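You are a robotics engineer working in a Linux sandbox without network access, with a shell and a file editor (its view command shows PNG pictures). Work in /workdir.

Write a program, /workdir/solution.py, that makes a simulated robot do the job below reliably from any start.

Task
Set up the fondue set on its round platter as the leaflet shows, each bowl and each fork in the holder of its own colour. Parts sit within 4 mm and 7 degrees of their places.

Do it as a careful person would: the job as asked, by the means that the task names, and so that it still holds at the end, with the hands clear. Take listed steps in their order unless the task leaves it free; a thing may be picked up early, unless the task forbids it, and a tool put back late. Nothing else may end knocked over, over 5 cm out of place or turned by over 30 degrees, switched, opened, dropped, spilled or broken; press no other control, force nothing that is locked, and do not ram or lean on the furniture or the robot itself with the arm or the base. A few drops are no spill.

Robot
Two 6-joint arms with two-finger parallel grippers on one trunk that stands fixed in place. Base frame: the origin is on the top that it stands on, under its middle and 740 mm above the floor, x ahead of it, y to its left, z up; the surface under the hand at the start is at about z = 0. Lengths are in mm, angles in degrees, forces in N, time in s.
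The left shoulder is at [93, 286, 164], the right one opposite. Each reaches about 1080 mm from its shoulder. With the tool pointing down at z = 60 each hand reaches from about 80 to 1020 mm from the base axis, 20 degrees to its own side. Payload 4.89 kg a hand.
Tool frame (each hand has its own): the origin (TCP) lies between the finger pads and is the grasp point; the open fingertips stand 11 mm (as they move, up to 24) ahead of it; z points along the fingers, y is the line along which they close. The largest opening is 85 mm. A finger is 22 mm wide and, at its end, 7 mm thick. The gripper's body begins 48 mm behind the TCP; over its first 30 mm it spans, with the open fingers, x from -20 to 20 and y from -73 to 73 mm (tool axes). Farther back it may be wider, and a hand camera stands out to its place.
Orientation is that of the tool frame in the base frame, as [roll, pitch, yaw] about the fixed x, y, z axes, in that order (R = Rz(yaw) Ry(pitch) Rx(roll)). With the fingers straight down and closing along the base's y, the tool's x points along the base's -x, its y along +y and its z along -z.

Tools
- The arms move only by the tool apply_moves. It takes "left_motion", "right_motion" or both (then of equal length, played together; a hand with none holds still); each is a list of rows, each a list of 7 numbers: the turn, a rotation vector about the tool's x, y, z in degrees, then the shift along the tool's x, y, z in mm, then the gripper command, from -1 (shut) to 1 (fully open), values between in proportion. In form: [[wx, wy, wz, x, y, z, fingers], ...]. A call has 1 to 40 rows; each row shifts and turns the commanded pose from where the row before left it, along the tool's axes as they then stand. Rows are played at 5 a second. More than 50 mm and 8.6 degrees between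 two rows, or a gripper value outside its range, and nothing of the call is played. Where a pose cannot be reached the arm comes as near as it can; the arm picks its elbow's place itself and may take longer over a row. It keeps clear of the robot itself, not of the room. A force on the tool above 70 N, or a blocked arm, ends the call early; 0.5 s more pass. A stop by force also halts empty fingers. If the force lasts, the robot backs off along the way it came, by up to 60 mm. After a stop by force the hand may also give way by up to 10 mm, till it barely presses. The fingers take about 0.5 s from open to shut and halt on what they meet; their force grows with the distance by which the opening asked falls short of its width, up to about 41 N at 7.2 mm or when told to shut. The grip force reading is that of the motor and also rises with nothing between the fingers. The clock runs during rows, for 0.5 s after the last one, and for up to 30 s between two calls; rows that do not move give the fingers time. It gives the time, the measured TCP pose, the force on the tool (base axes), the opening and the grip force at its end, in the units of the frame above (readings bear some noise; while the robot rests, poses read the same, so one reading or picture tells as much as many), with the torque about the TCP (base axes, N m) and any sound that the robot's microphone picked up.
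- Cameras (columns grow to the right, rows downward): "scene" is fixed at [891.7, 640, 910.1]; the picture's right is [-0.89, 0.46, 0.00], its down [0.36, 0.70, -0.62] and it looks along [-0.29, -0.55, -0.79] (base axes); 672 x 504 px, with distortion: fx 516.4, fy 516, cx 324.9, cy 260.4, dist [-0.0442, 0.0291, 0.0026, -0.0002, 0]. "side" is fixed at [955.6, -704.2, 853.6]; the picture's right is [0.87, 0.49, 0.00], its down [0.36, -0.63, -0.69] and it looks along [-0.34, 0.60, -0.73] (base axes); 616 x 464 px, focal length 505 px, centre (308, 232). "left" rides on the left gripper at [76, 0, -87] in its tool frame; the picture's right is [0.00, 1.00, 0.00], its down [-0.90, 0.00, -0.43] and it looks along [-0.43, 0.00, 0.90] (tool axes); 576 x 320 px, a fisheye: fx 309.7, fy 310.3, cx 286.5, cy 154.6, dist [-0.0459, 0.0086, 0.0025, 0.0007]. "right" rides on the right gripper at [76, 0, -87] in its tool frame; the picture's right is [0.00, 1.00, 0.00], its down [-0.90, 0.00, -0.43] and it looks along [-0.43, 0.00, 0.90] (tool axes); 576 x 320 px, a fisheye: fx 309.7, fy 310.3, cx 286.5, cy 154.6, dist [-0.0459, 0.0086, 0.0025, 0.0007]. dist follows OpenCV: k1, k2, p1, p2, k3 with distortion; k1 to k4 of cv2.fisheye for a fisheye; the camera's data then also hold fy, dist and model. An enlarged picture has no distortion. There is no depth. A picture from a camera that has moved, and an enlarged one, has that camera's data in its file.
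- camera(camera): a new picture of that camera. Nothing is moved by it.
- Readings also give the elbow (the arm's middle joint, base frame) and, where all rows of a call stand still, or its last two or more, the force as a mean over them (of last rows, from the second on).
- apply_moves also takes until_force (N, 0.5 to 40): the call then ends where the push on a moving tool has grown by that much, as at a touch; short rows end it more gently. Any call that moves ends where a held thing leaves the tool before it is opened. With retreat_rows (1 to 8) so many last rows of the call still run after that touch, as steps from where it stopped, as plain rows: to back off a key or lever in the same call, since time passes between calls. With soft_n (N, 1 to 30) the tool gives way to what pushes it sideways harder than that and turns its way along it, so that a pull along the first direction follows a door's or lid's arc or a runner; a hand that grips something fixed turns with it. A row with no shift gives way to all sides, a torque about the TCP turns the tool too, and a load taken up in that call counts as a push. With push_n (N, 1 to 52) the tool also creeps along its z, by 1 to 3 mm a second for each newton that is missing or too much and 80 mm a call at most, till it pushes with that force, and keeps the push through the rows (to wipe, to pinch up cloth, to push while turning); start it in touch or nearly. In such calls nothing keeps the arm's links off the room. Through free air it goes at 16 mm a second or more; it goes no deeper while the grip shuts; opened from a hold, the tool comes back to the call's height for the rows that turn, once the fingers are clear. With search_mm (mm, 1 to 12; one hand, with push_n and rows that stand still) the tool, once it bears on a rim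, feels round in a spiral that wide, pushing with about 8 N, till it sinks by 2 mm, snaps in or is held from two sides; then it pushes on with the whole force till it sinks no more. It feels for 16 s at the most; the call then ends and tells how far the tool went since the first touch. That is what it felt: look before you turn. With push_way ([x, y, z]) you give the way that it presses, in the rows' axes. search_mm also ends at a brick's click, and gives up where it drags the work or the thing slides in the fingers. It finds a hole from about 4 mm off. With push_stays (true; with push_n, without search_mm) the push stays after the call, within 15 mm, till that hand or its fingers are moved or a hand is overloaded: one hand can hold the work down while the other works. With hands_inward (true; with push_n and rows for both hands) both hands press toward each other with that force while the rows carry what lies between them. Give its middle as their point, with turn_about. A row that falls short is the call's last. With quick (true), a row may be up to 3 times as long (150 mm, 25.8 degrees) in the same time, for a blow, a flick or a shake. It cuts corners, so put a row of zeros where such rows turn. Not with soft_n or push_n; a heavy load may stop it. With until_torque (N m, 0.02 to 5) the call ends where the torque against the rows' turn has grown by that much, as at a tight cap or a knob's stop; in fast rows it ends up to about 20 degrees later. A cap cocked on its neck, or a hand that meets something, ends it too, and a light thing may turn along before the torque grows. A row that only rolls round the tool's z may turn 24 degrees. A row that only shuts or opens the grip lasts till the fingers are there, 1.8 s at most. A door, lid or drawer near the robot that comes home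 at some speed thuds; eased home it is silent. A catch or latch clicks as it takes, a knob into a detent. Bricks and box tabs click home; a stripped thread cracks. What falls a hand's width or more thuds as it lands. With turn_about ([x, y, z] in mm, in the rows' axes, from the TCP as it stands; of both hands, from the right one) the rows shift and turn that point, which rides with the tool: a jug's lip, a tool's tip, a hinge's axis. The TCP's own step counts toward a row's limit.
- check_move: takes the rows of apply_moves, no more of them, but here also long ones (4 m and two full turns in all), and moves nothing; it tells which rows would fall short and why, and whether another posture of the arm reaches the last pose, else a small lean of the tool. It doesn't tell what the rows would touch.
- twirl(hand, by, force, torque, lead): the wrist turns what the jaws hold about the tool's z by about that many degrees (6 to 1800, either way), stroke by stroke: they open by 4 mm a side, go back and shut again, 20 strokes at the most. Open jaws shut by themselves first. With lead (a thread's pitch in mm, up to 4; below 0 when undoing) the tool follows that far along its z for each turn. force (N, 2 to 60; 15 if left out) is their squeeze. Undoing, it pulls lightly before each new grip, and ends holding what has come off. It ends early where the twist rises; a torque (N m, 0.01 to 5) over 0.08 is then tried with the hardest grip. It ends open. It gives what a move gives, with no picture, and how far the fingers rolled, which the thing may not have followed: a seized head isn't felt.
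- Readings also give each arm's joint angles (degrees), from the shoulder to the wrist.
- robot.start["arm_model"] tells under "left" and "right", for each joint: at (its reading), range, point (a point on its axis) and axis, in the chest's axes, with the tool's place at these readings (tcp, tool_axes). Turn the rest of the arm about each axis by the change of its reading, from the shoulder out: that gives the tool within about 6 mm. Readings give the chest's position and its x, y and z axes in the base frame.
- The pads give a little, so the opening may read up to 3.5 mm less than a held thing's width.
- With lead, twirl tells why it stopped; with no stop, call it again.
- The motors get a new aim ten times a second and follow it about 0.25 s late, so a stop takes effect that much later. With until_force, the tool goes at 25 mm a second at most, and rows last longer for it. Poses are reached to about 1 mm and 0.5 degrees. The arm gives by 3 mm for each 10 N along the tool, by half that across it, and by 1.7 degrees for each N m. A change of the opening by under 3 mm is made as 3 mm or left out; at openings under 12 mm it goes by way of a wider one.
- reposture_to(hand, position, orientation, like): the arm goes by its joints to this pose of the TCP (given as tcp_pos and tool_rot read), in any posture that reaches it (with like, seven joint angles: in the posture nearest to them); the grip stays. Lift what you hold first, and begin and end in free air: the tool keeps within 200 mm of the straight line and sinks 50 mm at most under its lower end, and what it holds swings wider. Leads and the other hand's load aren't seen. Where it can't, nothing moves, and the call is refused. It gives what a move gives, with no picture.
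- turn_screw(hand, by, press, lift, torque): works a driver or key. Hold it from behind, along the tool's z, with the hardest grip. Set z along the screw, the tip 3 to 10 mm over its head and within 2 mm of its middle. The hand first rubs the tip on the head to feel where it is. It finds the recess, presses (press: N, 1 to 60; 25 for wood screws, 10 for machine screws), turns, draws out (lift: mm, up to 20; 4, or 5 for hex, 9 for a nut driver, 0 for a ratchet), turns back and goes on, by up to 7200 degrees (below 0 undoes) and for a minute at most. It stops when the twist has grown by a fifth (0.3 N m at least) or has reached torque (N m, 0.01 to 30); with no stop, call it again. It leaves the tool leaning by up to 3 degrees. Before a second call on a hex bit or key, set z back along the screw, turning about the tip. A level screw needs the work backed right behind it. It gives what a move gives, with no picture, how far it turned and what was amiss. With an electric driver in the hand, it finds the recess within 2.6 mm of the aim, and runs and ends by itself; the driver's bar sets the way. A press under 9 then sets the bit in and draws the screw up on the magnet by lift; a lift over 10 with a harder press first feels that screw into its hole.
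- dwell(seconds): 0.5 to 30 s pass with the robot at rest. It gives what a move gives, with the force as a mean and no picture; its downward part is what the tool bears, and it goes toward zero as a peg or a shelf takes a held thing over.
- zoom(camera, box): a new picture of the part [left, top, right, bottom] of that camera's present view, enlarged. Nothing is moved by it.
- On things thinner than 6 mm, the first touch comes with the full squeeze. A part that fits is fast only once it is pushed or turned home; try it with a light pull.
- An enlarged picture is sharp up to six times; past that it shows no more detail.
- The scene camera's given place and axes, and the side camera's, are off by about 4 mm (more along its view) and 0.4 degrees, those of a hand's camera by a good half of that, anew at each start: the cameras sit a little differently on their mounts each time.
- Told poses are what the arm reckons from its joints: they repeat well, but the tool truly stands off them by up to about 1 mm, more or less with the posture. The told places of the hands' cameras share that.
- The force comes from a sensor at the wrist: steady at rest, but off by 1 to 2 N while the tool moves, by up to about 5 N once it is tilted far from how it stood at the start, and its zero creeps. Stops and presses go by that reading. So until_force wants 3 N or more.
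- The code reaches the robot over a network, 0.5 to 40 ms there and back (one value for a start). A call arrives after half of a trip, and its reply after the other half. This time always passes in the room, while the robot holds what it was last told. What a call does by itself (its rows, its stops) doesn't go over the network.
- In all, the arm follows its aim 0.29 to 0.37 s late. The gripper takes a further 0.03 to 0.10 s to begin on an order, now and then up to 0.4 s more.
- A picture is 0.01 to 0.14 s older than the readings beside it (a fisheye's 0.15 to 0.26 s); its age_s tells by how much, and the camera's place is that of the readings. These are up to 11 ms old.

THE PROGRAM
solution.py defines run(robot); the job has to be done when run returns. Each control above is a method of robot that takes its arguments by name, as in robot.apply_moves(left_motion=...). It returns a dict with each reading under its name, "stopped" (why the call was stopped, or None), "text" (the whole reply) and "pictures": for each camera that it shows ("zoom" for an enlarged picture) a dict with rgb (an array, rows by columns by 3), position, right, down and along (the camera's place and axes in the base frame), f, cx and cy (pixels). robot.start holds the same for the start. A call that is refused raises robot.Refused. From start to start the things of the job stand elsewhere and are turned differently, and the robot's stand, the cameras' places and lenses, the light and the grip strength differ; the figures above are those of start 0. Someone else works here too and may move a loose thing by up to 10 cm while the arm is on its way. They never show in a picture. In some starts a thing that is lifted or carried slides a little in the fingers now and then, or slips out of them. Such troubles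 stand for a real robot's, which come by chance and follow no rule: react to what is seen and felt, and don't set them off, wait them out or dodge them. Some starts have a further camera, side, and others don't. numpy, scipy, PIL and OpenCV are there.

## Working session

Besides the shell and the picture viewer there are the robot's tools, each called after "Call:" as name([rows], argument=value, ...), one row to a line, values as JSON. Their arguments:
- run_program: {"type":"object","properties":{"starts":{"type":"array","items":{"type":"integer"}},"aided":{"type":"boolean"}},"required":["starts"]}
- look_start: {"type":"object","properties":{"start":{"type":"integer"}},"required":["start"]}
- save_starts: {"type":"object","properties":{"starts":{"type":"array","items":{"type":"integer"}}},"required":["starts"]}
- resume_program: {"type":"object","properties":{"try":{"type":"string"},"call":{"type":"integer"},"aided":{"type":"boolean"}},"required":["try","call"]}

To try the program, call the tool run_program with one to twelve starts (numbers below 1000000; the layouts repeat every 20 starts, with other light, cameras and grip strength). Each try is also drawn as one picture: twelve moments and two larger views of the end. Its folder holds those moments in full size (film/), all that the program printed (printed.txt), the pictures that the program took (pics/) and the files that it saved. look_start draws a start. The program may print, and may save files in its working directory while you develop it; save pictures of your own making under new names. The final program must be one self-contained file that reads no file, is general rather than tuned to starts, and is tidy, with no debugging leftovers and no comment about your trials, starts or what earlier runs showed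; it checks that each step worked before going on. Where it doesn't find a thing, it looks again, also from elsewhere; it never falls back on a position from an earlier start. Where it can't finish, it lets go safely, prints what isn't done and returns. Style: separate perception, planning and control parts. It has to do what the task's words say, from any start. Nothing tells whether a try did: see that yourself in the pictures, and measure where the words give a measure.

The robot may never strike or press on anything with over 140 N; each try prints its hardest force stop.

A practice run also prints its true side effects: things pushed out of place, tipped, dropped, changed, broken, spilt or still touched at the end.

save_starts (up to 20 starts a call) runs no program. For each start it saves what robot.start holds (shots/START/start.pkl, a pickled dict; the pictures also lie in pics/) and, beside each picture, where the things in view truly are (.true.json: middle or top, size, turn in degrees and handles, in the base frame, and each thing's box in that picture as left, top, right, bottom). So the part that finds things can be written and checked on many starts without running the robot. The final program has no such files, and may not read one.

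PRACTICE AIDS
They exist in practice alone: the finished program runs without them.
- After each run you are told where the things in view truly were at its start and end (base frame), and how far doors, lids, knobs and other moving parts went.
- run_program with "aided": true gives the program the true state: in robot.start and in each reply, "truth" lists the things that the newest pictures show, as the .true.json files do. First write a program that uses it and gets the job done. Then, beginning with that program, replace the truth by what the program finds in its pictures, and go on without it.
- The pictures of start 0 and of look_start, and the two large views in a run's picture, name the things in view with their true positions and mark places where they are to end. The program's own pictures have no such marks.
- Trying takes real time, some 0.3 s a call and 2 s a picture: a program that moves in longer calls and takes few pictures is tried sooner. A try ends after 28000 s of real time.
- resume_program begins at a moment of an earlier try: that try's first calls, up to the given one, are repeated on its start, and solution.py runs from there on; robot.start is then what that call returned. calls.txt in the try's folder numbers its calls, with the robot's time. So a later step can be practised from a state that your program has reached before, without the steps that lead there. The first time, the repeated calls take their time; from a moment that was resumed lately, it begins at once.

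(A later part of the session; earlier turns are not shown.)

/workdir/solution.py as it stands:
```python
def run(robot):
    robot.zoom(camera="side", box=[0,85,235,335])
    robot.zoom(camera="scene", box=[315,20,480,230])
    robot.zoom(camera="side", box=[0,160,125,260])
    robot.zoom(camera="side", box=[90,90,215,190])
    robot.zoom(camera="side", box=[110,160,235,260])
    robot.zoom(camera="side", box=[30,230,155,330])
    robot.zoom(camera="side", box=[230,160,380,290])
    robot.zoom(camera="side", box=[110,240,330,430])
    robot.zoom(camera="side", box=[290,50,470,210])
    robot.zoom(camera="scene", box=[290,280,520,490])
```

View /workdir/v/a.png

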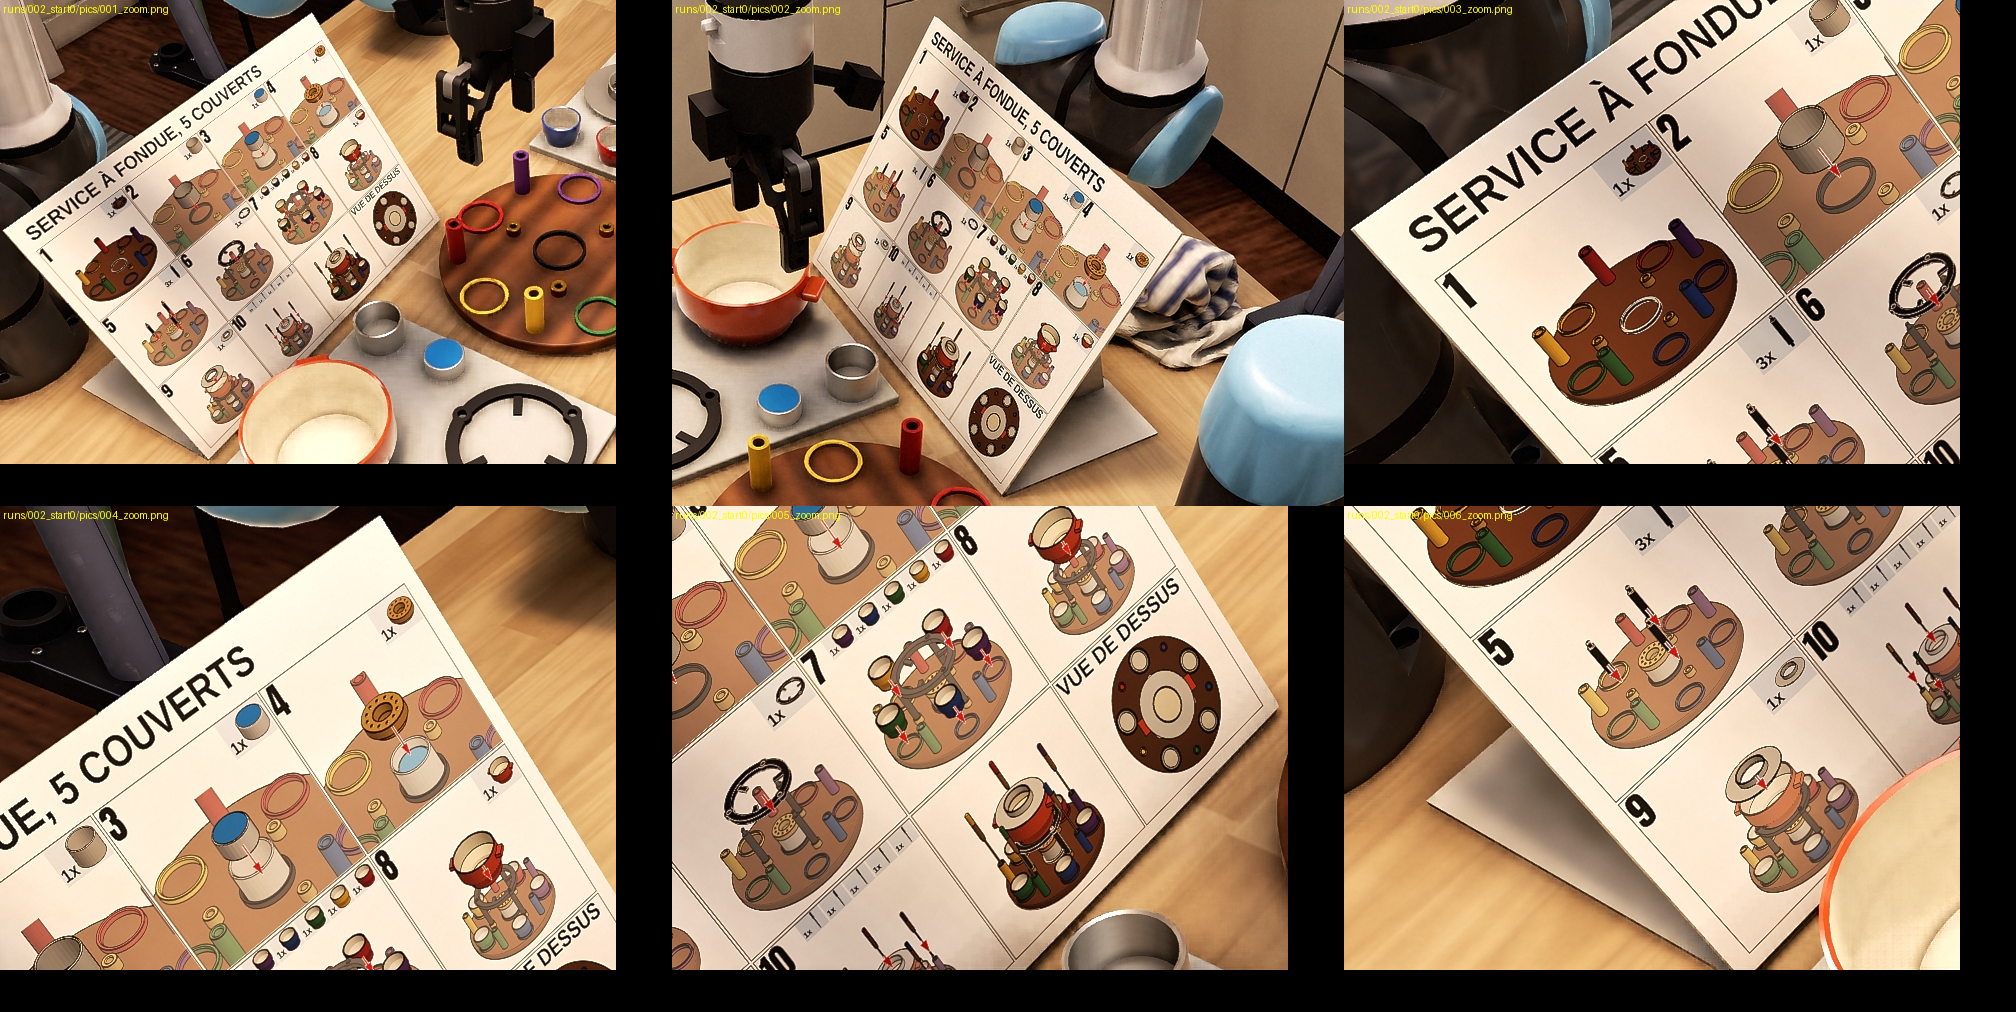

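View /workdir/v/d.png

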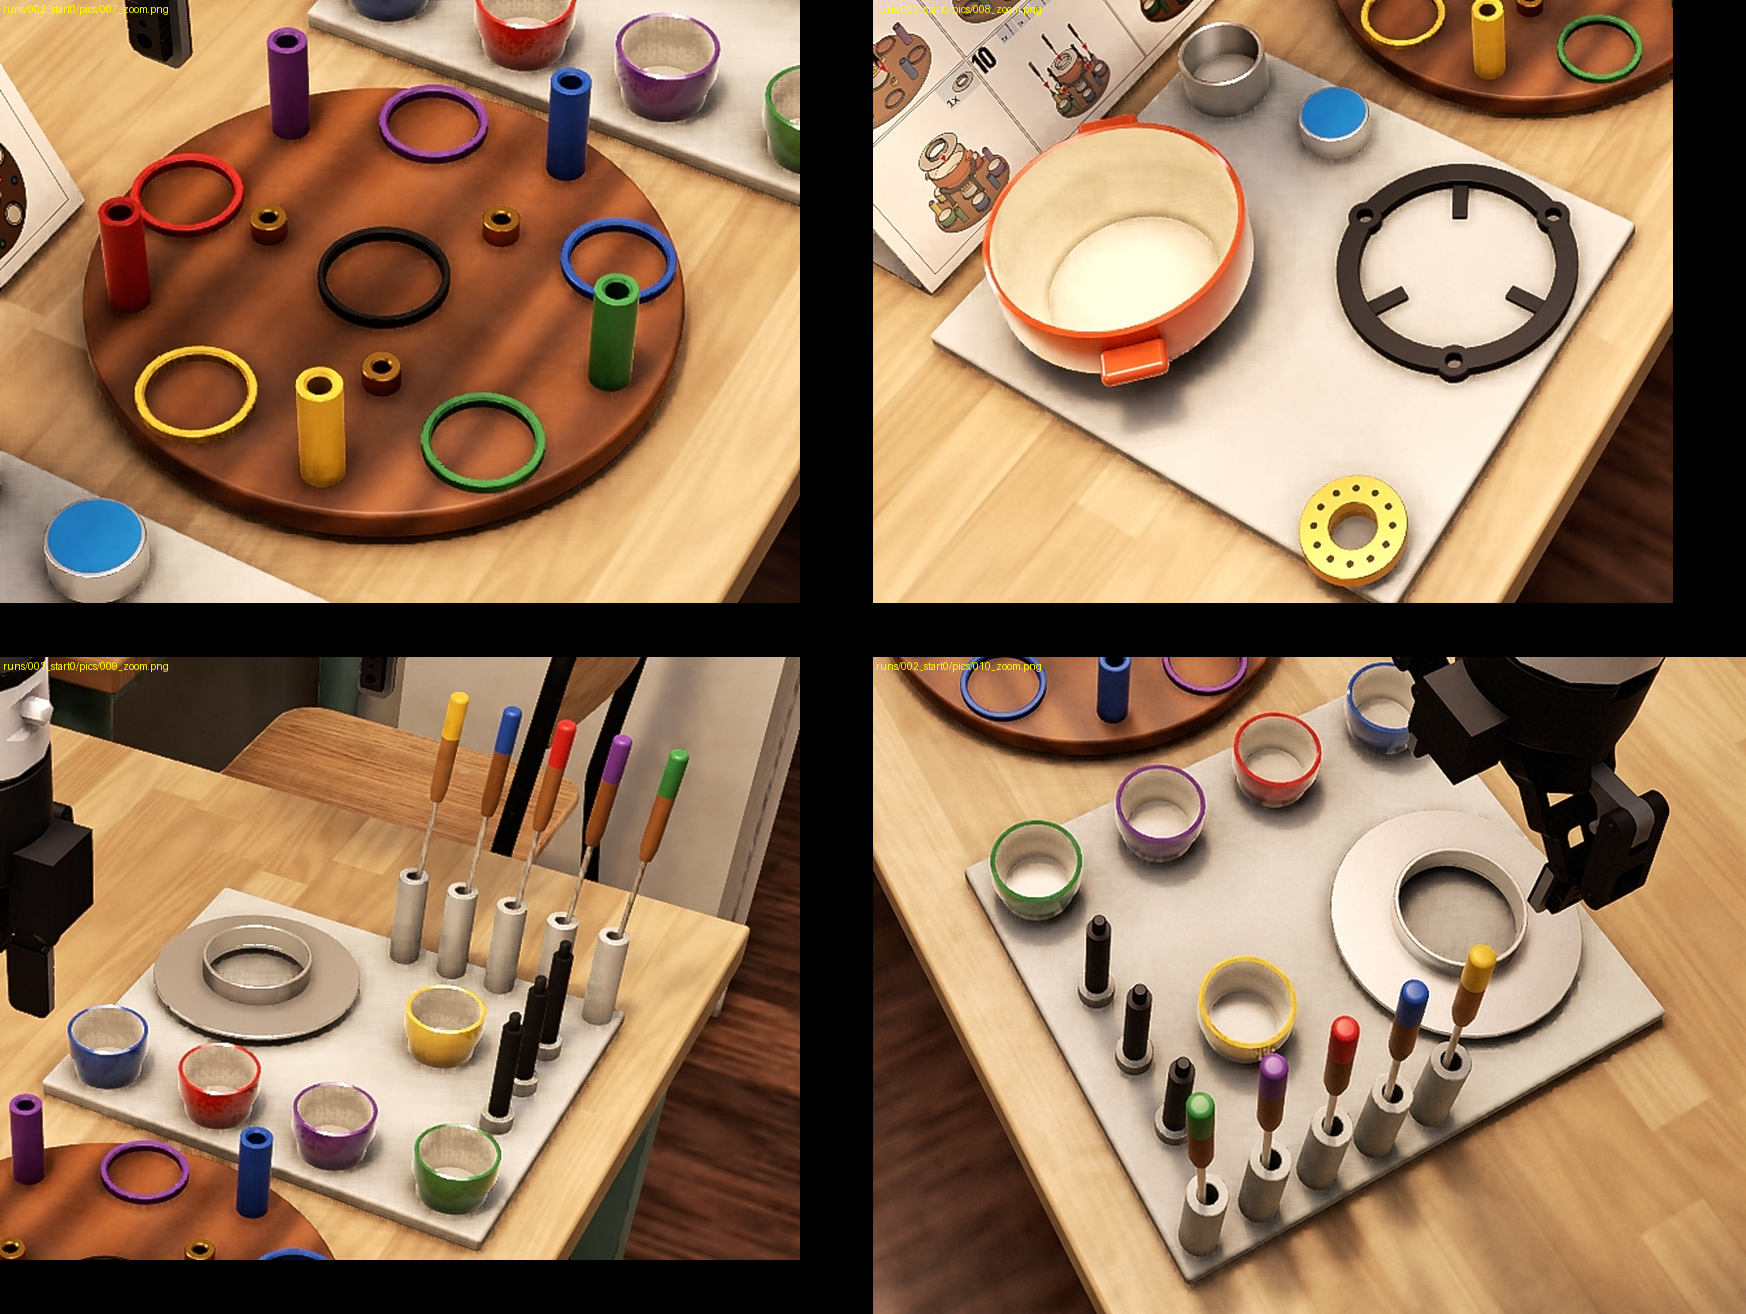

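```bash
cd /workdir; cat > tr.py <<'EOF'
import json,glob,pickle
for s in range(20):
    th={}
    for f in glob.glob(f'shots/{s}/pics/*.true.json'):
        for t in json.load(open(f))['things']:
            th[(t['name'],tuple(t['centre']))]=t
    d=pickle.load(open(f'shots/{s}/start.pkl','rb'))
    print(s,list(d['pictures']),d['left_tcp_pos'],d['left_tool_rot'],d['right_tcp_pos'],d['right_tool_rot'],d['chest position'],d['pictures']['scene']['position'])
    print('   ','; '.join(f"{k[0].split()[-1]} {[int(x) for x in k[1]]} y{t['yaw']:.0f}"+(f" t{t['tilt']}" if t['tilt'] else '') for k,t in sorted(th.items())))
EOF
python3 tr.py
```

```text
0 ['scene', 'right', 'left', 'side'] [536.8, 398.5, 272.8] [-180.0, 0.0, 180.0] [547.3, -122.9, 309.8] [179.9, 0.0, -180.0] [-0.0, 0.1, 164.1] [891.7 640.  910.1]
    crown [677, -428, 20] y150; cup [423, -208, 29] y90; fork [553, 442, 119] y90 t5; fork [629, 442, 119] y90 t5; fork [705, 442, 119] y90 t5; pan [475, -365, 48] y135; platter [537, 6, 41] y89; tin [510, -205, 23] y90; bowl [507, 214, 30] y90; bowl [614, 351, 30] y-41; bowl [680, 214, 30] y90; guard [465, 355, 25] y90; leg [680, 292, 59] y90; leg [680, 338, 59] y90; leg [680, 384, 59] y90; ring [633, -255, 17] y90
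1 ['scene', 'right', 'left', 'side'] [587.4, 440.9, 302.3] [180.0, 0.1, 180.0] [547.5, -121.7, 283.5] [179.9, 0.1, 180.0] [-0.0, 0.1, 164.0] [1131.4 -660.5  728.3]
    crown [675, -410, 20] y90; cup [423, -208, 29] y90; fork [553, 442, 119] y90 t5; fork [629, 442, 119] y90 t5; fork [705, 442, 119] y90 t5; pan [475, -365, 48] y135; platter [530, 5, 41] y90; tin [510, -205, 23] y90; bowl [507, 214, 30] y90; bowl [596, 383, 30] y-7; bowl [680, 214, 30] y90; guard [465, 355, 25] y90; leg [680, 292, 59] y90; leg [680, 338, 59] y90; leg [680, 384, 59] y90; ring [633, -255, 17] y90
2 ['scene', 'right', 'left', 'side'] [616.0, 392.5, 307.3] [180.0, 0.0, 180.0] [571.7, -174.9, 314.7] [-180.0, 0.0, -180.0] [0.1, 0.1, 164.1] [ 927.9 -792.8  734.2]
    crown [695, -376, 20] y-96; cup [426, -217, 29] y91; fork [553, 442, 119] y90 t5; fork [629, 442, 119] y90 t5; fork [705, 442, 119] y90 t5; pan [482, -373, 48] y136; platter [530, 5, 41] y90; tin [513, -212, 23] y91; bowl [507, 214, 30] y90; bowl [593, 370, 30] y-157; bowl [680, 214, 30] y90; guard [465, 355, 25] y90; leg [680, 292, 59] y90; leg [680, 338, 59] y90; leg [680, 384, 59] y90; ring [637, -259, 17] y91
3 ['scene', 'right', 'left', 'side'] [674.4, 366.6, 264.4] [180.0, 0.0, 179.9] [555.3, -78.7, 246.7] [180.0, 0.0, -180.0] [-0.1, -0.3, 163.9] [1103.6  670.8  700.4]
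    crown [732, -412, 17] y-89 t27; cup [429, -210, 29] y91; fork [553, 442, 119] y90 t5; fork [629, 442, 119] y90 t5; fork [705, 442, 119] y90 t5; pan [484, -366, 48] y136; platter [529, 0, 41] y91; tin [516, -206, 23] y91; bowl [507, 214, 30] y90; bowl [621, 370, 30] y-165; bowl [680, 214, 30] y90; guard [465, 355, 25] y90; leg [680, 292, 59] y90; leg [680, 338, 59] y90; leg [680, 384, 59] y90; ring [640, -253, 17] y91
4 ['scene', 'right', 'left', 'side'] [564.7, 391.6, 343.9] [180.0, 0.0, 180.0] [548.7, -118.4, 352.9] [-180.0, 0.1, 180.0] [0.1, -0.0, 164.0] [1170.1 -560.9  796.8]
    crown [713, -415, 20] y-41; cup [423, -208, 29] y90; fork [553, 442, 119] y90 t5; fork [629, 442, 119] y90 t5; fork [705, 442, 119] y90 t5; pan [475, -365, 48] y135; platter [530, 5, 41] y90; tin [510, -205, 23] y90; bowl [507, 214, 30] y90; bowl [560, 316, 30] y-84; bowl [680, 214, 30] y90; guard [439, 365, 25] y-86; leg [680, 292, 59] y90; leg [680, 338, 59] y90; leg [680, 384, 59] y90; ring [633, -255, 17] y90
5 ['scene', 'right', 'left', 'side'] [584.7, 294.7, 278.1] [179.9, 0.1, 179.8] [546.7, -126.4, 311.8] [180.0, 0.1, -180.0] [0.1, 0.0, 163.9] [1017.6 -594.5  884.2]
    crown [724, -419, 17] y-45 t23; cup [423, -208, 29] y90; fork [553, 442, 119] y90 t5; fork [629, 442, 119] y90 t5; fork [705, 442, 119] y90 t5; pan [475, -365, 48] y135; platter [539, 5, 41] y89; tin [510, -205, 23] y90; bowl [507, 214, 30] y90; bowl [629, 302, 30] y87; bowl [680, 214, 30] y90; guard [465, 355, 25] y90; leg [680, 292, 59] y90; leg [680, 338, 59] y90; leg [680, 384, 59] y90; ring [633, -255, 17] y90
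6 ['scene', 'right', 'left', 'side'] [547.1, 349.2, 323.7] [180.0, 0.0, 180.0] [537.4, -161.3, 317.3] [179.9, 0.0, -180.0] [-0.1, -0.1, 164.0] [1124.   569.9  757.3]
    crown [674, -471, 14] y-101 t16; cup [423, -208, 29] y90; fork [553, 442, 119] y90 t5; fork [629, 442, 119] y90 t5; fork [705, 442, 119] y90 t5; pan [527, -433, 48] y-5; platter [539, 5, 41] y90; tin [499, -222, 23] y34; bowl [507, 214, 30] y90; bowl [615, 337, 30] y-48; bowl [680, 214, 30] y90; guard [465, 355, 25] y90; leg [680, 292, 59] y90; leg [680, 338, 59] y90; leg [680, 384, 59] y90; ring [633, -255, 17] y90
7 ['scene', 'right', 'left', 'side'] [557.2, 314.8, 338.7] [-180.0, 0.0, 180.0] [550.8, -107.1, 287.3] [179.9, 0.0, 179.9] [-0.1, -0.0, 163.9] [ 753.4 -719.7  873.7]
    crown [729, -435, 18] y-14 t28; cup [426, -214, 29] y91; fork [553, 442, 119] y90 t5; fork [629, 442, 119] y90 t5; fork [705, 442, 119] y90 t5; pan [482, -370, 48] y136; platter [545, 14, 41] y90; tin [512, -194, 23] y74; bowl [507, 214, 30] y90; bowl [588, 354, 30] y111; bowl [680, 214, 30] y90; guard [465, 355, 25] y90; leg [680, 292, 59] y90; leg [680, 338, 59] y90; leg [680, 384, 59] y90; ring [637, -257, 17] y91
8 ['scene', 'right', 'left', 'side'] [643.1, 450.8, 279.5] [180.0, 0.0, -180.0] [637.2, -102.5, 250.6] [-180.0, 0.0, -180.0] [0.0, 0.0, 163.9] [ 1238.2 -1259.8  1274.9]
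    crown [718, -459, 16] y120 t20; cup [423, -208, 29] y90; fork [553, 442, 119] y90 t5; fork [629, 442, 119] y90 t5; fork [705, 442, 119] y90 t5; pan [475, -365, 48] y135; platter [570, 2, 41] y89; tin [510, -205, 23] y90; bowl [507, 214, 30] y90; bowl [592, 334, 30] y-161; bowl [680, 214, 30] y90; guard [465, 355, 25] y90; leg [680, 292, 59] y90; leg [680, 338, 59] y90; leg [680, 384, 59] y90; ring [633, -255, 17] y90
9 ['scene', 'right', 'left', 'side'] [636.2, 395.1, 288.8] [-180.0, 0.0, 179.9] [529.8, -184.5, 326.2] [-180.0, 0.0, 180.0] [0.1, 0.1, 164.1] [1413.6 -943.7 1420.3]
    crown [656, -466, 15] y39 t19; cup [423, -208, 29] y90; fork [553, 442, 119] y90 t5; fork [629, 442, 119] y90 t5; fork [705, 442, 119] y90 t5; pan [475, -365, 48] y135; platter [544, 8, 41] y90; tin [515, -189, 23] y-179; bowl [507, 214, 30] y90; bowl [614, 387, 30] y16; bowl [680, 214, 30] y90; guard [465, 355, 25] y90; leg [680, 292, 59] y90; leg [680, 338, 59] y90; leg [680, 384, 59] y90; ring [633, -255, 17] y90
10 ['scene', 'right', 'left', 'side'] [504.0, 344.5, 314.6] [-180.0, 0.0, 180.0] [532.3, -176.1, 315.4] [179.9, 0.0, 180.0] [0.1, -0.2, 163.8] [1042.2  412.7  938.8]
    crown [722, -437, 17] y-85 t24; cup [420, -210, 29] y92; fork [553, 442, 119] y90 t5; fork [629, 442, 119] y90 t5; fork [705, 442, 119] y90 t5; pan [543, -425, 48] y2; platter [530, 5, 41] y90; tin [507, -204, 23] y92; bowl [507, 214, 30] y90; bowl [627, 339, 30] y80; bowl [680, 214, 30] y90; guard [465, 355, 25] y90; leg [680, 292, 59] y90; leg [680, 338, 59] y90; leg [680, 384, 59] y90; ring [631, -250, 17] y92
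11 ['scene', 'right', 'left', 'side'] [671.9, 319.1, 251.1] [180.0, 0.0, 180.0] [551.7, -101.6, 290.4] [179.9, 0.0, -180.0] [0.0, 0.0, 164.1] [1149.8 -614.6  805. ]
    crown [727, -457, 15] y-89 t20; cup [423, -208, 29] y90; fork [553, 442, 119] y90 t5; fork [629, 442, 119] y90 t5; fork [705, 442, 119] y90 t5; pan [535, -448, 48] y82; platter [530, 5, 41] y90; tin [510, -205, 23] y90; bowl [507, 214, 30] y90; bowl [612, 354, 30] y58; bowl [680, 214, 30] y90; guard [465, 355, 25] y90; leg [680, 292, 59] y90; leg [680, 338, 59] y90; leg [680, 384, 59] y90; ring [633, -255, 17] y90
12 ['scene', 'right', 'left', 'side'] [614.6, 392.2, 331.6] [180.0, 0.0, -180.0] [551.4, -103.2, 279.2] [179.9, 0.0, -180.0] [0.0, -0.0, 163.9] [ 933.2 -641.6  935.4]
    crown [706, -450, 18] y31 t28; cup [421, -210, 29] y90; fork [553, 442, 119] y90 t5; fork [629, 442, 119] y90 t5; fork [705, 442, 119] y90 t5; pan [508, -448, 48] y-157; platter [530, 5, 41] y90; tin [508, -207, 23] y90; bowl [507, 214, 30] y90; bowl [597, 334, 30] y126; bowl [680, 214, 30] y90; guard [465, 355, 25] y90; leg [680, 292, 59] y90; leg [680, 338, 59] y90; leg [680, 384, 59] y90; ring [654, -233, 17] y91
13 ['scene', 'right', 'left', 'side'] [577.7, 394.6, 301.1] [-180.0, 0.1, 180.0] [660.4, -192.2, 262.7] [180.0, 0.0, -180.0] [-0.0, 0.0, 163.9] [929.  587.8 880.7]
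    crown [669, -465, 15] y-24 t19; cup [423, -208, 29] y90; fork [553, 442, 119] y90 t5; fork [629, 442, 119] y90 t5; fork [705, 442, 119] y90 t5; pan [475, -365, 48] y135; platter [530, 5, 41] y90; tin [510, -205, 23] y90; bowl [507, 214, 30] y90; bowl [597, 340, 30] y-127; bowl [680, 214, 30] y90; guard [465, 355, 25] y90; leg [680, 292, 59] y90; leg [680, 338, 59] y90; leg [680, 384, 59] y90; ring [633, -255, 17] y90
14 ['scene', 'right', 'left', 'side'] [541.7, 413.3, 306.6] [180.0, -0.1, 180.0] [546.8, -125.8, 257.7] [-180.0, 0.0, 180.0] [-0.0, -0.1, 164.2] [ 906.5 -528.9  991.2]
    crown [729, -386, 15] y-104 t19; cup [423, -208, 29] y90; fork [553, 442, 119] y90 t5; fork [629, 442, 119] y90 t5; fork [705, 442, 119] y90 t5; pan [475, -365, 48] y135; platter [573, 8, 41] y88; tin [510, -205, 23] y90; bowl [507, 214, 30] y90; bowl [585, 379, 30] y103; bowl [680, 214, 30] y90; guard [465, 355, 25] y90; leg [680, 292, 59] y90; leg [680, 338, 59] y90; leg [680, 384, 59] y90; ring [633, -255, 17] y90
15 ['scene', 'right', 'left', 'side'] [500.8, 252.3, 313.0] [180.0, 0.0, -180.0] [530.0, -183.0, 353.6] [180.0, 0.0, -179.8] [0.0, 0.1, 164.0] [1020.2 -466.1  968.3]
    crown [697, -389, 20] y113; cup [413, -200, 29] y-175; fork [553, 442, 119] y90 t5; fork [629, 442, 119] y90 t5; fork [705, 442, 119] y90 t5; pan [475, -365, 48] y135; platter [578, 7, 41] y92; tin [510, -205, 23] y90; bowl [507, 214, 30] y90; bowl [616, 385, 30] y1; bowl [680, 214, 30] y90; guard [492, 336, 25] y-90; leg [680, 292, 59] y90; leg [680, 338, 59] y90; leg [680, 384, 59] y90; ring [633, -255, 17] y90
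16 ['scene', 'right', 'left', 'side'] [471.0, 364.1, 340.3] [180.0, 0.0, -180.0] [632.2, -187.9, 281.3] [180.0, 0.0, 180.0] [0.1, 0.0, 164.2] [931.4 543.9 943.2]
    crown [695, -399, 20] y-125; cup [426, -216, 29] y92; fork [551, 447, 119] y91 t5; fork [627, 448, 119] y91 t5; fork [703, 449, 119] y91 t5; pan [483, -372, 48] y137; platter [530, 5, 41] y90; tin [513, -211, 23] y92; bowl [509, 219, 30] y91; bowl [629, 388, 30] y88; bowl [682, 221, 30] y91; guard [465, 359, 25] y91; leg [680, 345, 59] y91; leg [680, 391, 59] y91; leg [681, 299, 59] y91; ring [638, -257, 17] y92
17 ['scene', 'right', 'left', 'side'] [601.3, 447.8, 288.5] [180.0, 0.0, 180.0] [545.8, -128.8, 308.5] [179.9, 0.1, 180.0] [-0.1, 0.1, 164.0] [1334.1 -746.9 1044. ]
    crown [728, -397, 16] y-45 t20; cup [423, -208, 29] y90; fork [553, 442, 119] y90 t5; fork [629, 442, 119] y90 t5; fork [705, 442, 119] y90 t5; pan [475, -365, 48] y135; platter [538, 0, 41] y92; tin [510, -205, 23] y90; bowl [507, 214, 30] y90; bowl [626, 385, 30] y-93; bowl [680, 214, 30] y90; guard [465, 355, 25] y90; leg [680, 292, 59] y90; leg [680, 338, 59] y90; leg [680, 384, 59] y90; ring [633, -255, 17] y90
18 ['scene', 'right', 'left', 'side'] [567.2, 282.3, 326.0] [180.0, 0.0, 180.0] [523.5, -202.5, 248.3] [179.9, 0.0, 180.0] [-0.2, -0.1, 163.8] [1040.3  746.9  708.8]
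    crown [692, -427, 20] y-148; cup [423, -208, 29] y90; fork [541, 451, 119] y92 t5; fork [617, 454, 119] y92 t5; fork [693, 457, 119] y92 t5; pan [474, -447, 48] y99; platter [530, 5, 41] y90; tin [510, -205, 23] y90; bowl [505, 221, 30] y92; bowl [591, 316, 30] y92; bowl [678, 228, 30] y92; guard [457, 360, 25] y92; leg [671, 398, 59] y92; leg [673, 352, 59] y92; leg [675, 306, 59] y92; ring [633, -255, 17] y90
19 ['scene', 'right', 'left', 'side'] [539.0, 394.2, 293.5] [-180.0, -0.1, -180.0] [551.0, -107.1, 271.4] [179.9, 0.1, -180.0] [0.1, 0.0, 164.0] [902.2 685.5 861.5]
    crown [727, -386, 16] y-135 t21; cup [423, -208, 29] y90; fork [553, 442, 119] y90 t5; fork [629, 442, 119] y90 t5; fork [705, 442, 119] y90 t5; pan [475, -365, 48] y135; platter [542, 8, 41] y88; tin [510, -205, 23] y90; bowl [507, 214, 30] y90; bowl [597, 305, 30] y90; bowl [680, 214, 30] y90; guard [465, 355, 25] y90; leg [680, 292, 59] y90; leg [680, 338, 59] y90; leg [680, 384, 59] y90; ring [633, -255, 17] y90
```

View /workdir/v/b.png

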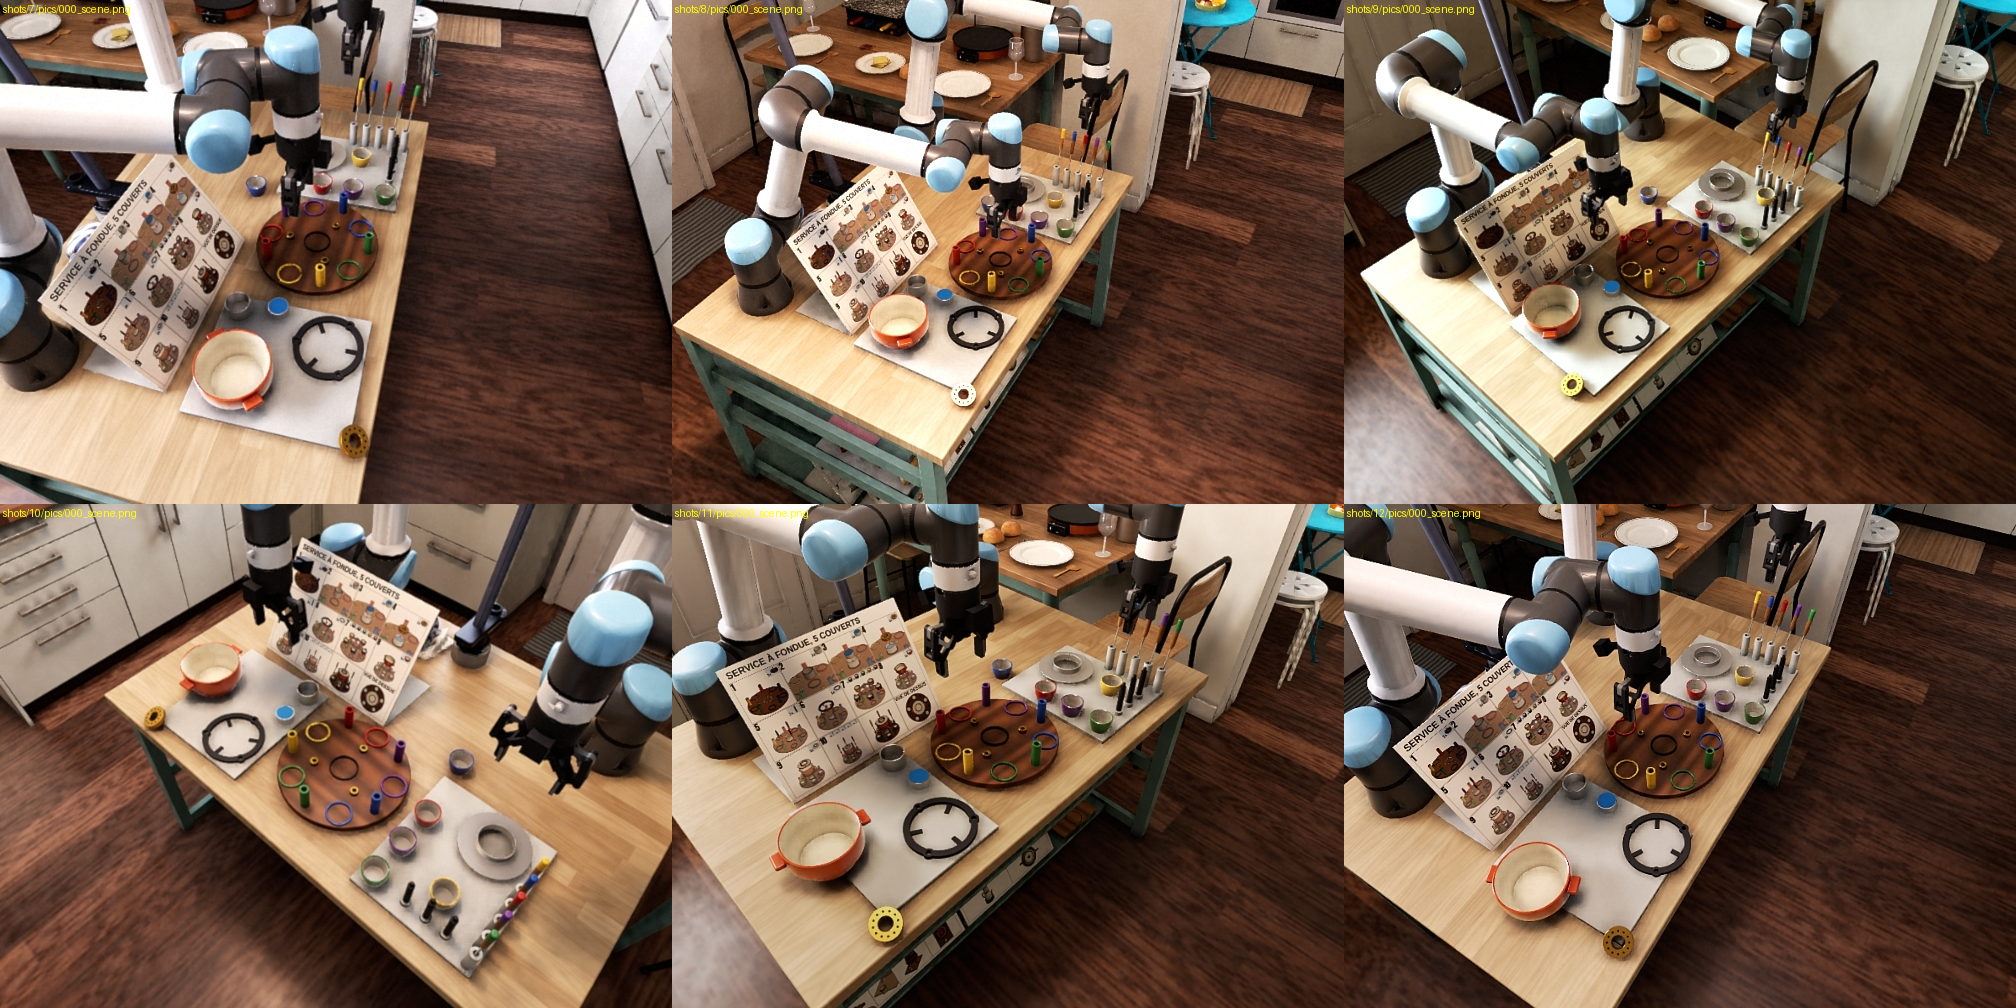

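View /workdir/v/c.png

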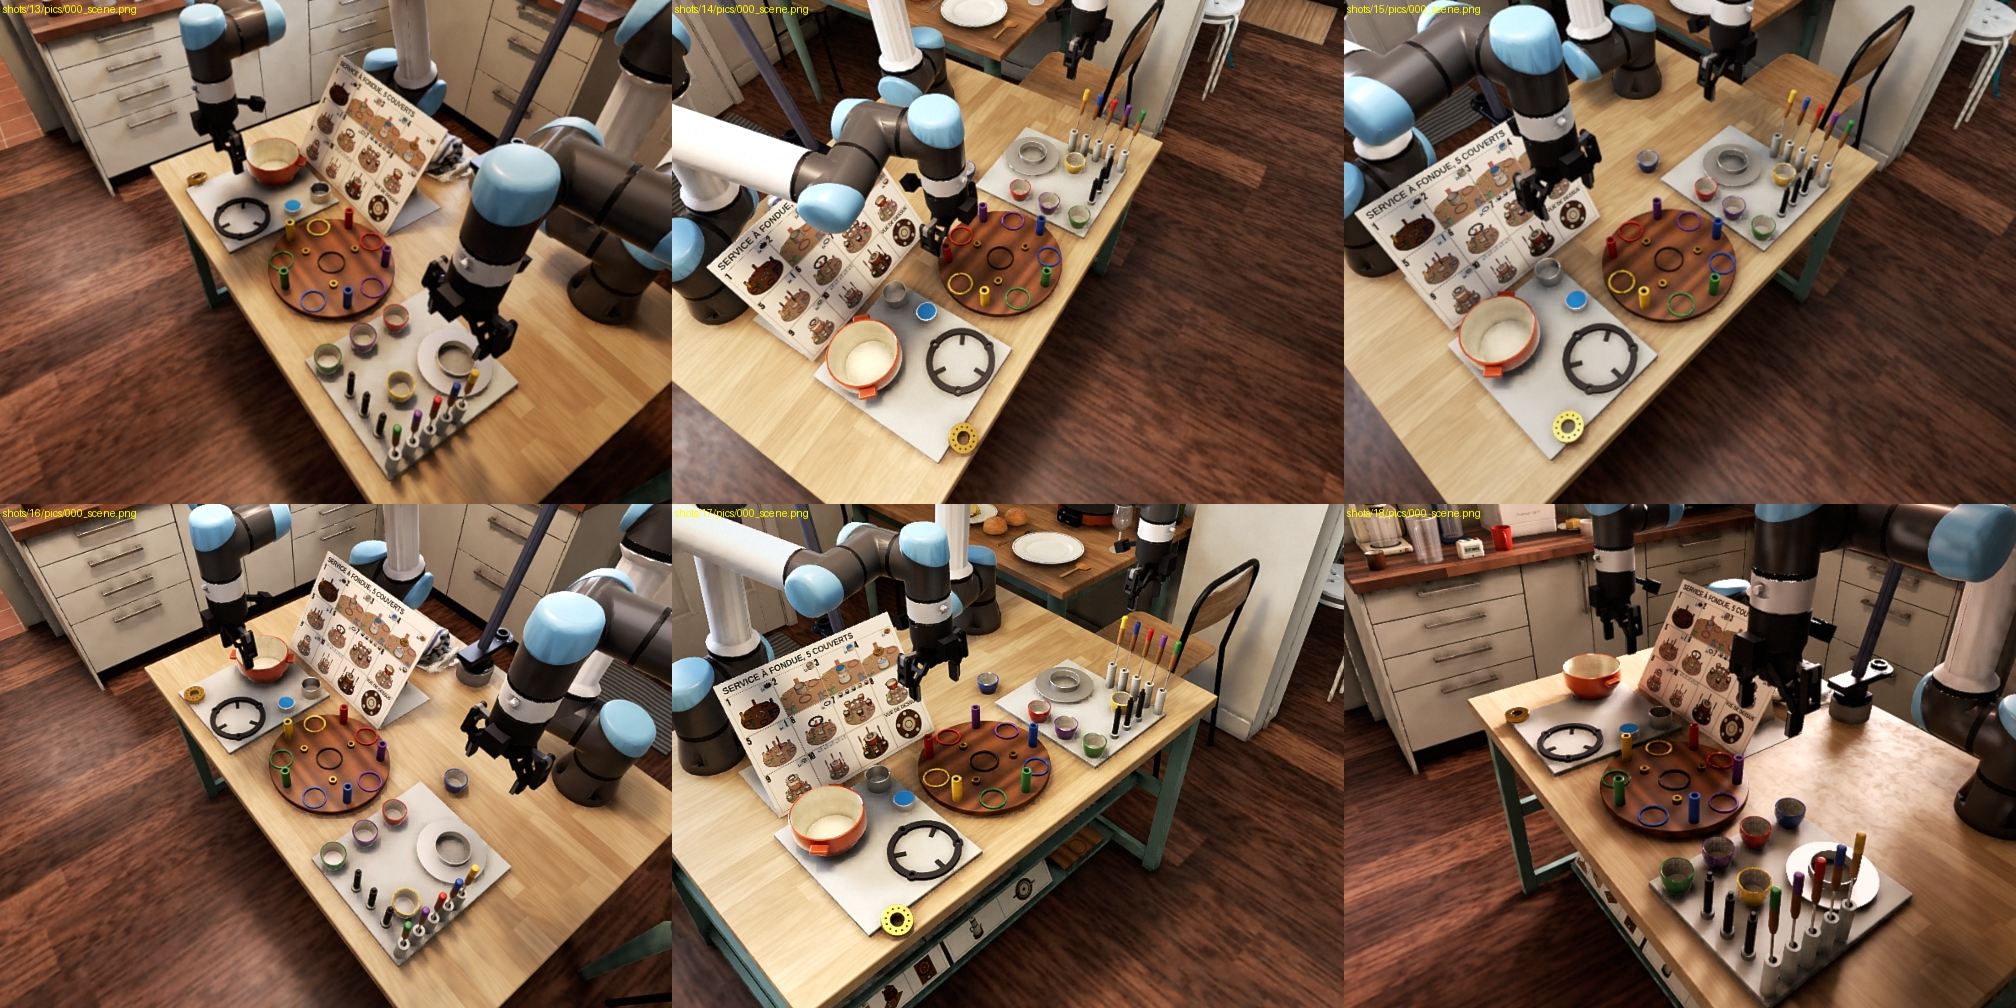

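```bash
cd /workdir; mkdir -p dev; cat > dev/xlib.py <<'EOF'
import numpy as np, pickle, cv2
from scipy.spatial.transform import Rotation as Rot
def Rz(a): return Rot.from_euler('z',a,degrees=True).as_matrix()
DOWN=np.diag([-1.,1,-1])
def down(yaw=0,pitch=0): return Rz(yaw)@DOWN@Rot.from_euler('y',pitch,degrees=True).as_matrix()
CAMP=np.array([76.,0,-87])
def campose(c,yaw=0,pitch=25.45):
    R=down(yaw,pitch); return np.array(c,float)-R@CAMP,R
class X:
    def __init__(s,robot):
        s.r=robot; s.last=robot.start; s.g={'left':1.,'right':1.}; s.log=[]
    def pose(s,h):
        return np.array(s.last[h+'_tcp_pos'],float),Rot.from_euler('xyz',s.last[h+'_tool_rot'],degrees=True).as_matrix()
    def rows(s,h,p1,R1,step=40,turn=8,g=None):
        p,R=s.pose(h); p1=np.array(p1,float)
        if R1 is None: R1=R
        w=Rot.from_matrix(R.T@R1).as_rotvec(degrees=True)
        n=int(max(1,np.ceil(np.linalg.norm(p1-p)/step),np.ceil(np.linalg.norm(w)/turn)))
        if g is not None: s.g[h]=g
        out=[]
        for i in range(n):
            out.append(list(w/n)+list(R.T@(p1-p)/n)+[s.g[h]])
            R=R@Rot.from_rotvec(w/n,degrees=True).as_matrix()
        return [[float(v) for v in r] for r in out]
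    def go(s,h,p1,R1=None,step=40,turn=8,g=None,say=True,**kw):
        rows=s.rows(h,p1,R1,step,turn,g)
        for i in range(0,len(rows),40):
            s.last=s.r.apply_moves(**{h+'_motion':rows[i:i+40]},**kw)
            if s.last['stopped']: break
        if say: s.say(h,np.round(p1,1))
        return s.last
    def say(s,h,tag=''):
        L=s.last
        print(h,tag,'->',L[h+'_tcp_pos'],L[h+'_tool_rot'],'F',L[h+'_force'],'M',L[h+'_moment'],'w',L[h+'_grip_width'],L[h+'_grip_force'],'t',L['time'],L['stopped'],list(L.get('pictures',{})))
    def grip(s,h,w,n=3):
        s.g[h]=float(np.clip(w/42.5-1,-1,1))
        s.last=s.r.apply_moves(**{h+'_motion':[[0,0,0,0,0,0,s.g[h]]]*n}); s.say(h,'grip %s'%w)
    def snap(s,h,tag,box=None):
        r=s.r.camera(camera=h) if box is None else s.r.zoom(camera=h,box=[int(b) for b in box])
        pic=r['pictures'][h if box is None else 'zoom']
        s.log.append(dict(tag=tag,cam=h,pic=dict(pic),truth=r.get('truth'),last={k:v for k,v in s.last.items() if k not in('pictures','arm_model')}))
        return r
    def save(s): pickle.dump(s.log,open('log.pkl','wb'))
EOF
cat > dev/e1.py <<'EOF'
def run(robot):
    x=X(robot)
    x.snap('side','top',[170,170,230,230])
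    r=x.snap('side','fin',[140,215,205,275])
    print(r['text']); print(r.keys())
    x.go('left',[560,400,380],down())
    print(x.last['text'])
    p,R=campose([537,6,420]); x.go('right',p,R)
    x.snap('right','plat'); x.snap('right','platz',[126,0,446,320])
    x.snap('right','platz2',[206,80,366,240])
    x.go('right',p,R)
    p,R=campose([537,6,420],90); x.go('right',p,R)
    x.snap('right','platz',[126,0,446,320])
    p,R=campose([537,6,420],-90); x.go('right',*campose([537,6,420],0)); x.go('right',p,R)
    x.snap('right','platz',[126,0,446,320])
    p,R=campose([570,-320,420],0); x.go('right',p,R)
    x.snap('right','mat');x.snap('right','matz',[126,0,446,320])
    p,R=campose([570,320,450],0); x.go('left',p,R)
    x.snap('left','mat');x.snap('left','matz',[126,0,446,320])
    x.save()
EOF
cat dev/xlib.py dev/e1.py > solution.py
```

```text
(no output)
```

Call:
run_program(starts=[0], aided=true)

```text
start 0: the program ran to its end; ended at 19 s after 19 calls; force stops 0; side effects: none; picture: runs/003_start0/film.png
truly, at the start (base frame, mm): fondue platter middle [537.0, 6.0, 41.0], turned 89.0 degrees; burner cup middle [423.0, -208.0, 29.0], turned 90.0 degrees; fuel gel tin middle [510.0, -205.0, 23.0], turned 90.0 degrees; burner crown middle [677.0, -428.0, 20.0], turned 150.0 degrees; trivet leg middle [680.0, 292.0, 59.0], turned 90.0 degrees; trivet leg middle [680.0, 338.0, 59.0], turned 90.0 degrees; trivet leg middle [680.0, 384.0, 59.0], turned 90.0 degrees; trivet ring middle [633.0, -255.0, 17.0], turned 90.0 degrees; fondue pan middle [475.0, -365.0, 48.0], turned 135.0 degrees; splash guard middle [465.0, 355.0, 25.0], turned 90.0 degrees; sauce bowl middle [507.0, 214.0, 30.0], turned 90.0 degrees; fondue fork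 middle [629.0, 442.0, 119.0], turned 90.0 degrees; sauce bowl middle [614.0, 351.0, 30.0], turned -41.0 degrees; fondue fork middle [553.0, 442.0, 119.0], turned 90.0 degrees; sauce bowl middle [680.0, 214.0, 30.0], turned 90.0 degrees; fondue fork middle [705.0, 442.0, 119.0], turned 90.0 degrees
truly, at the end (base frame, mm): fondue platter middle [537.0, 6.0, 41.0], turned 89.0 degrees; burner cup middle [423.0, -208.0, 29.0], turned 90.0 degrees; fuel gel tin middle [510.0, -205.0, 23.0], turned 90.0 degrees; burner crown middle [677.0, -428.0, 20.0], turned 150.0 degrees; trivet leg middle [680.0, 292.0, 59.0], turned 90.0 degrees; trivet leg middle [680.0, 338.0, 59.0], turned 90.0 degrees; trivet leg middle [680.0, 384.0, 59.0], turned 90.0 degrees; trivet ring middle [633.0, -255.0, 17.0], turned 90.0 degrees; fondue pan middle [475.0, -365.0, 48.0], turned 135.0 degrees; splash guard middle [465.0, 355.0, 25.0], turned 90.0 degrees; sauce bowl middle [507.0, 214.0, 30.0], turned 90.0 degrees; fondue fork middle [629.0, 442.0, 119.0], turned 90.0 degrees; sauce bowl middle [614.0, 351.0, 30.0], turned -41.0 degrees; fondue fork middle [553.0, 442.0, 119.0], turned 90.0 degrees; sauce bowl middle [680.0, 214.0, 30.0], turned 90.0 degrees; fondue fork middle [705.0, 442.0, 119.0], turned 90.0 degrees
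7.73 times; it has an f, cx and cy of its own
dict_keys(['stopped', 'text', '7.73 times; it has an f, cx and cy of its own', 'truth', 'pictures'])
left [560 400 380] -> [559.8, 400.4, 380.2] [-180.0, 0.0, 180.0] F [-0.4, -0.2, -0.3] M [0.02, -0.04, 0.0] w 85.1 0.1 t 1.4 None []
time: 1.4
left_tcp_pos: [559.8, 400.4, 380.2]
left_tool_rot: [-180.0, 0.0, 180.0]
left_force: [-0.4, -0.2, -0.3]
left_moment: [0.02, -0.04, 0.0]
left_grip_width: 85.1
left_grip_force: 0.1
left_joint angles: [-13.3, -1.2, 0.0, 86.4, 85.2, 90.0, -13.3]
left_elbow: [53.0, 411.1, 589.0]
right_tcp_pos: [547.3, -122.9, 309.7]
right_tool_rot: [-180.0, 0.0, -180.0]
right_force: [0.1, 0.1, 0.4]
right_moment: [-0.02, 0.02, 0.01]
right_grip_width: 85.1
right_grip_force: 0.0
right_joint angles: [17.8, 8.6, 0.0, 86.1, 94.8, 90.0, 17.7]
right_elbow: [119.1, -394.1, 584.0]
left joints allow a turn about the tool's z of: [160.0, -180.0]
chest position: [-0.0, 0.1, 164.1]
chest axes: [[1.0, 0.0, 0.0], [0.0, 1.0, 0.0], [0.0, 0.0, 1.0]]
right [568.2   6.  308.8] -> [567.9, 5.9, 309.2] [-180.0, -25.3, -179.9] F [-0.6, -0.3, -0.6] M [0.04, -0.03, -0.03] w 85.1 0.0 t 2.9 None []
right [568.2   6.  308.8] -> [567.8, 5.6, 308.9] [179.8, -25.4, -179.9] F [-0.5, -0.2, -0.5] M [0.02, 0.0, -0.02] w 85.1 0.1 t 3.8 None []
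right [537.   37.2 308.8] -> [537.7, 37.3, 307.9] [179.8, -25.9, -90.0] F [0.1, -0.9, -0.3] M [0.08, 0.04, 0.04] w 85.1 0.1 t 7.0 None []
right [568.2   6.  308.8] -> [568.0, 6.0, 309.1] [179.8, -25.5, -180.0] F [-0.9, 0.8, -1.1] M [-0.11, -0.03, 0.05] w 85.1 0.1 t 10.1 None []
right [537.  -25.2 308.8] -> [536.9, -24.8, 308.9] [179.9, -25.5, 90.2] F [-0.1, 0.9, 0.6] M [-0.13, -0.03, -0.05] w 85.1 0.1 t 13.2 None []
right [ 601.2 -320.   308.8] -> [601.4, -320.3, 308.8] [-179.9, -25.5, 179.8] F [-0.6, 0.5, -0.2] M [-0.07, -0.05, 0.03] w 85.1 0.2 t 16.3 None []
left [601.2 320.  338.8] -> [600.7, 321.0, 339.2] [179.7, -25.4, -179.9] F [-1.5, -0.9, -1.1] M [0.09, -0.14, -0.06] w 85.1 0.1 t 18.7 None []
```

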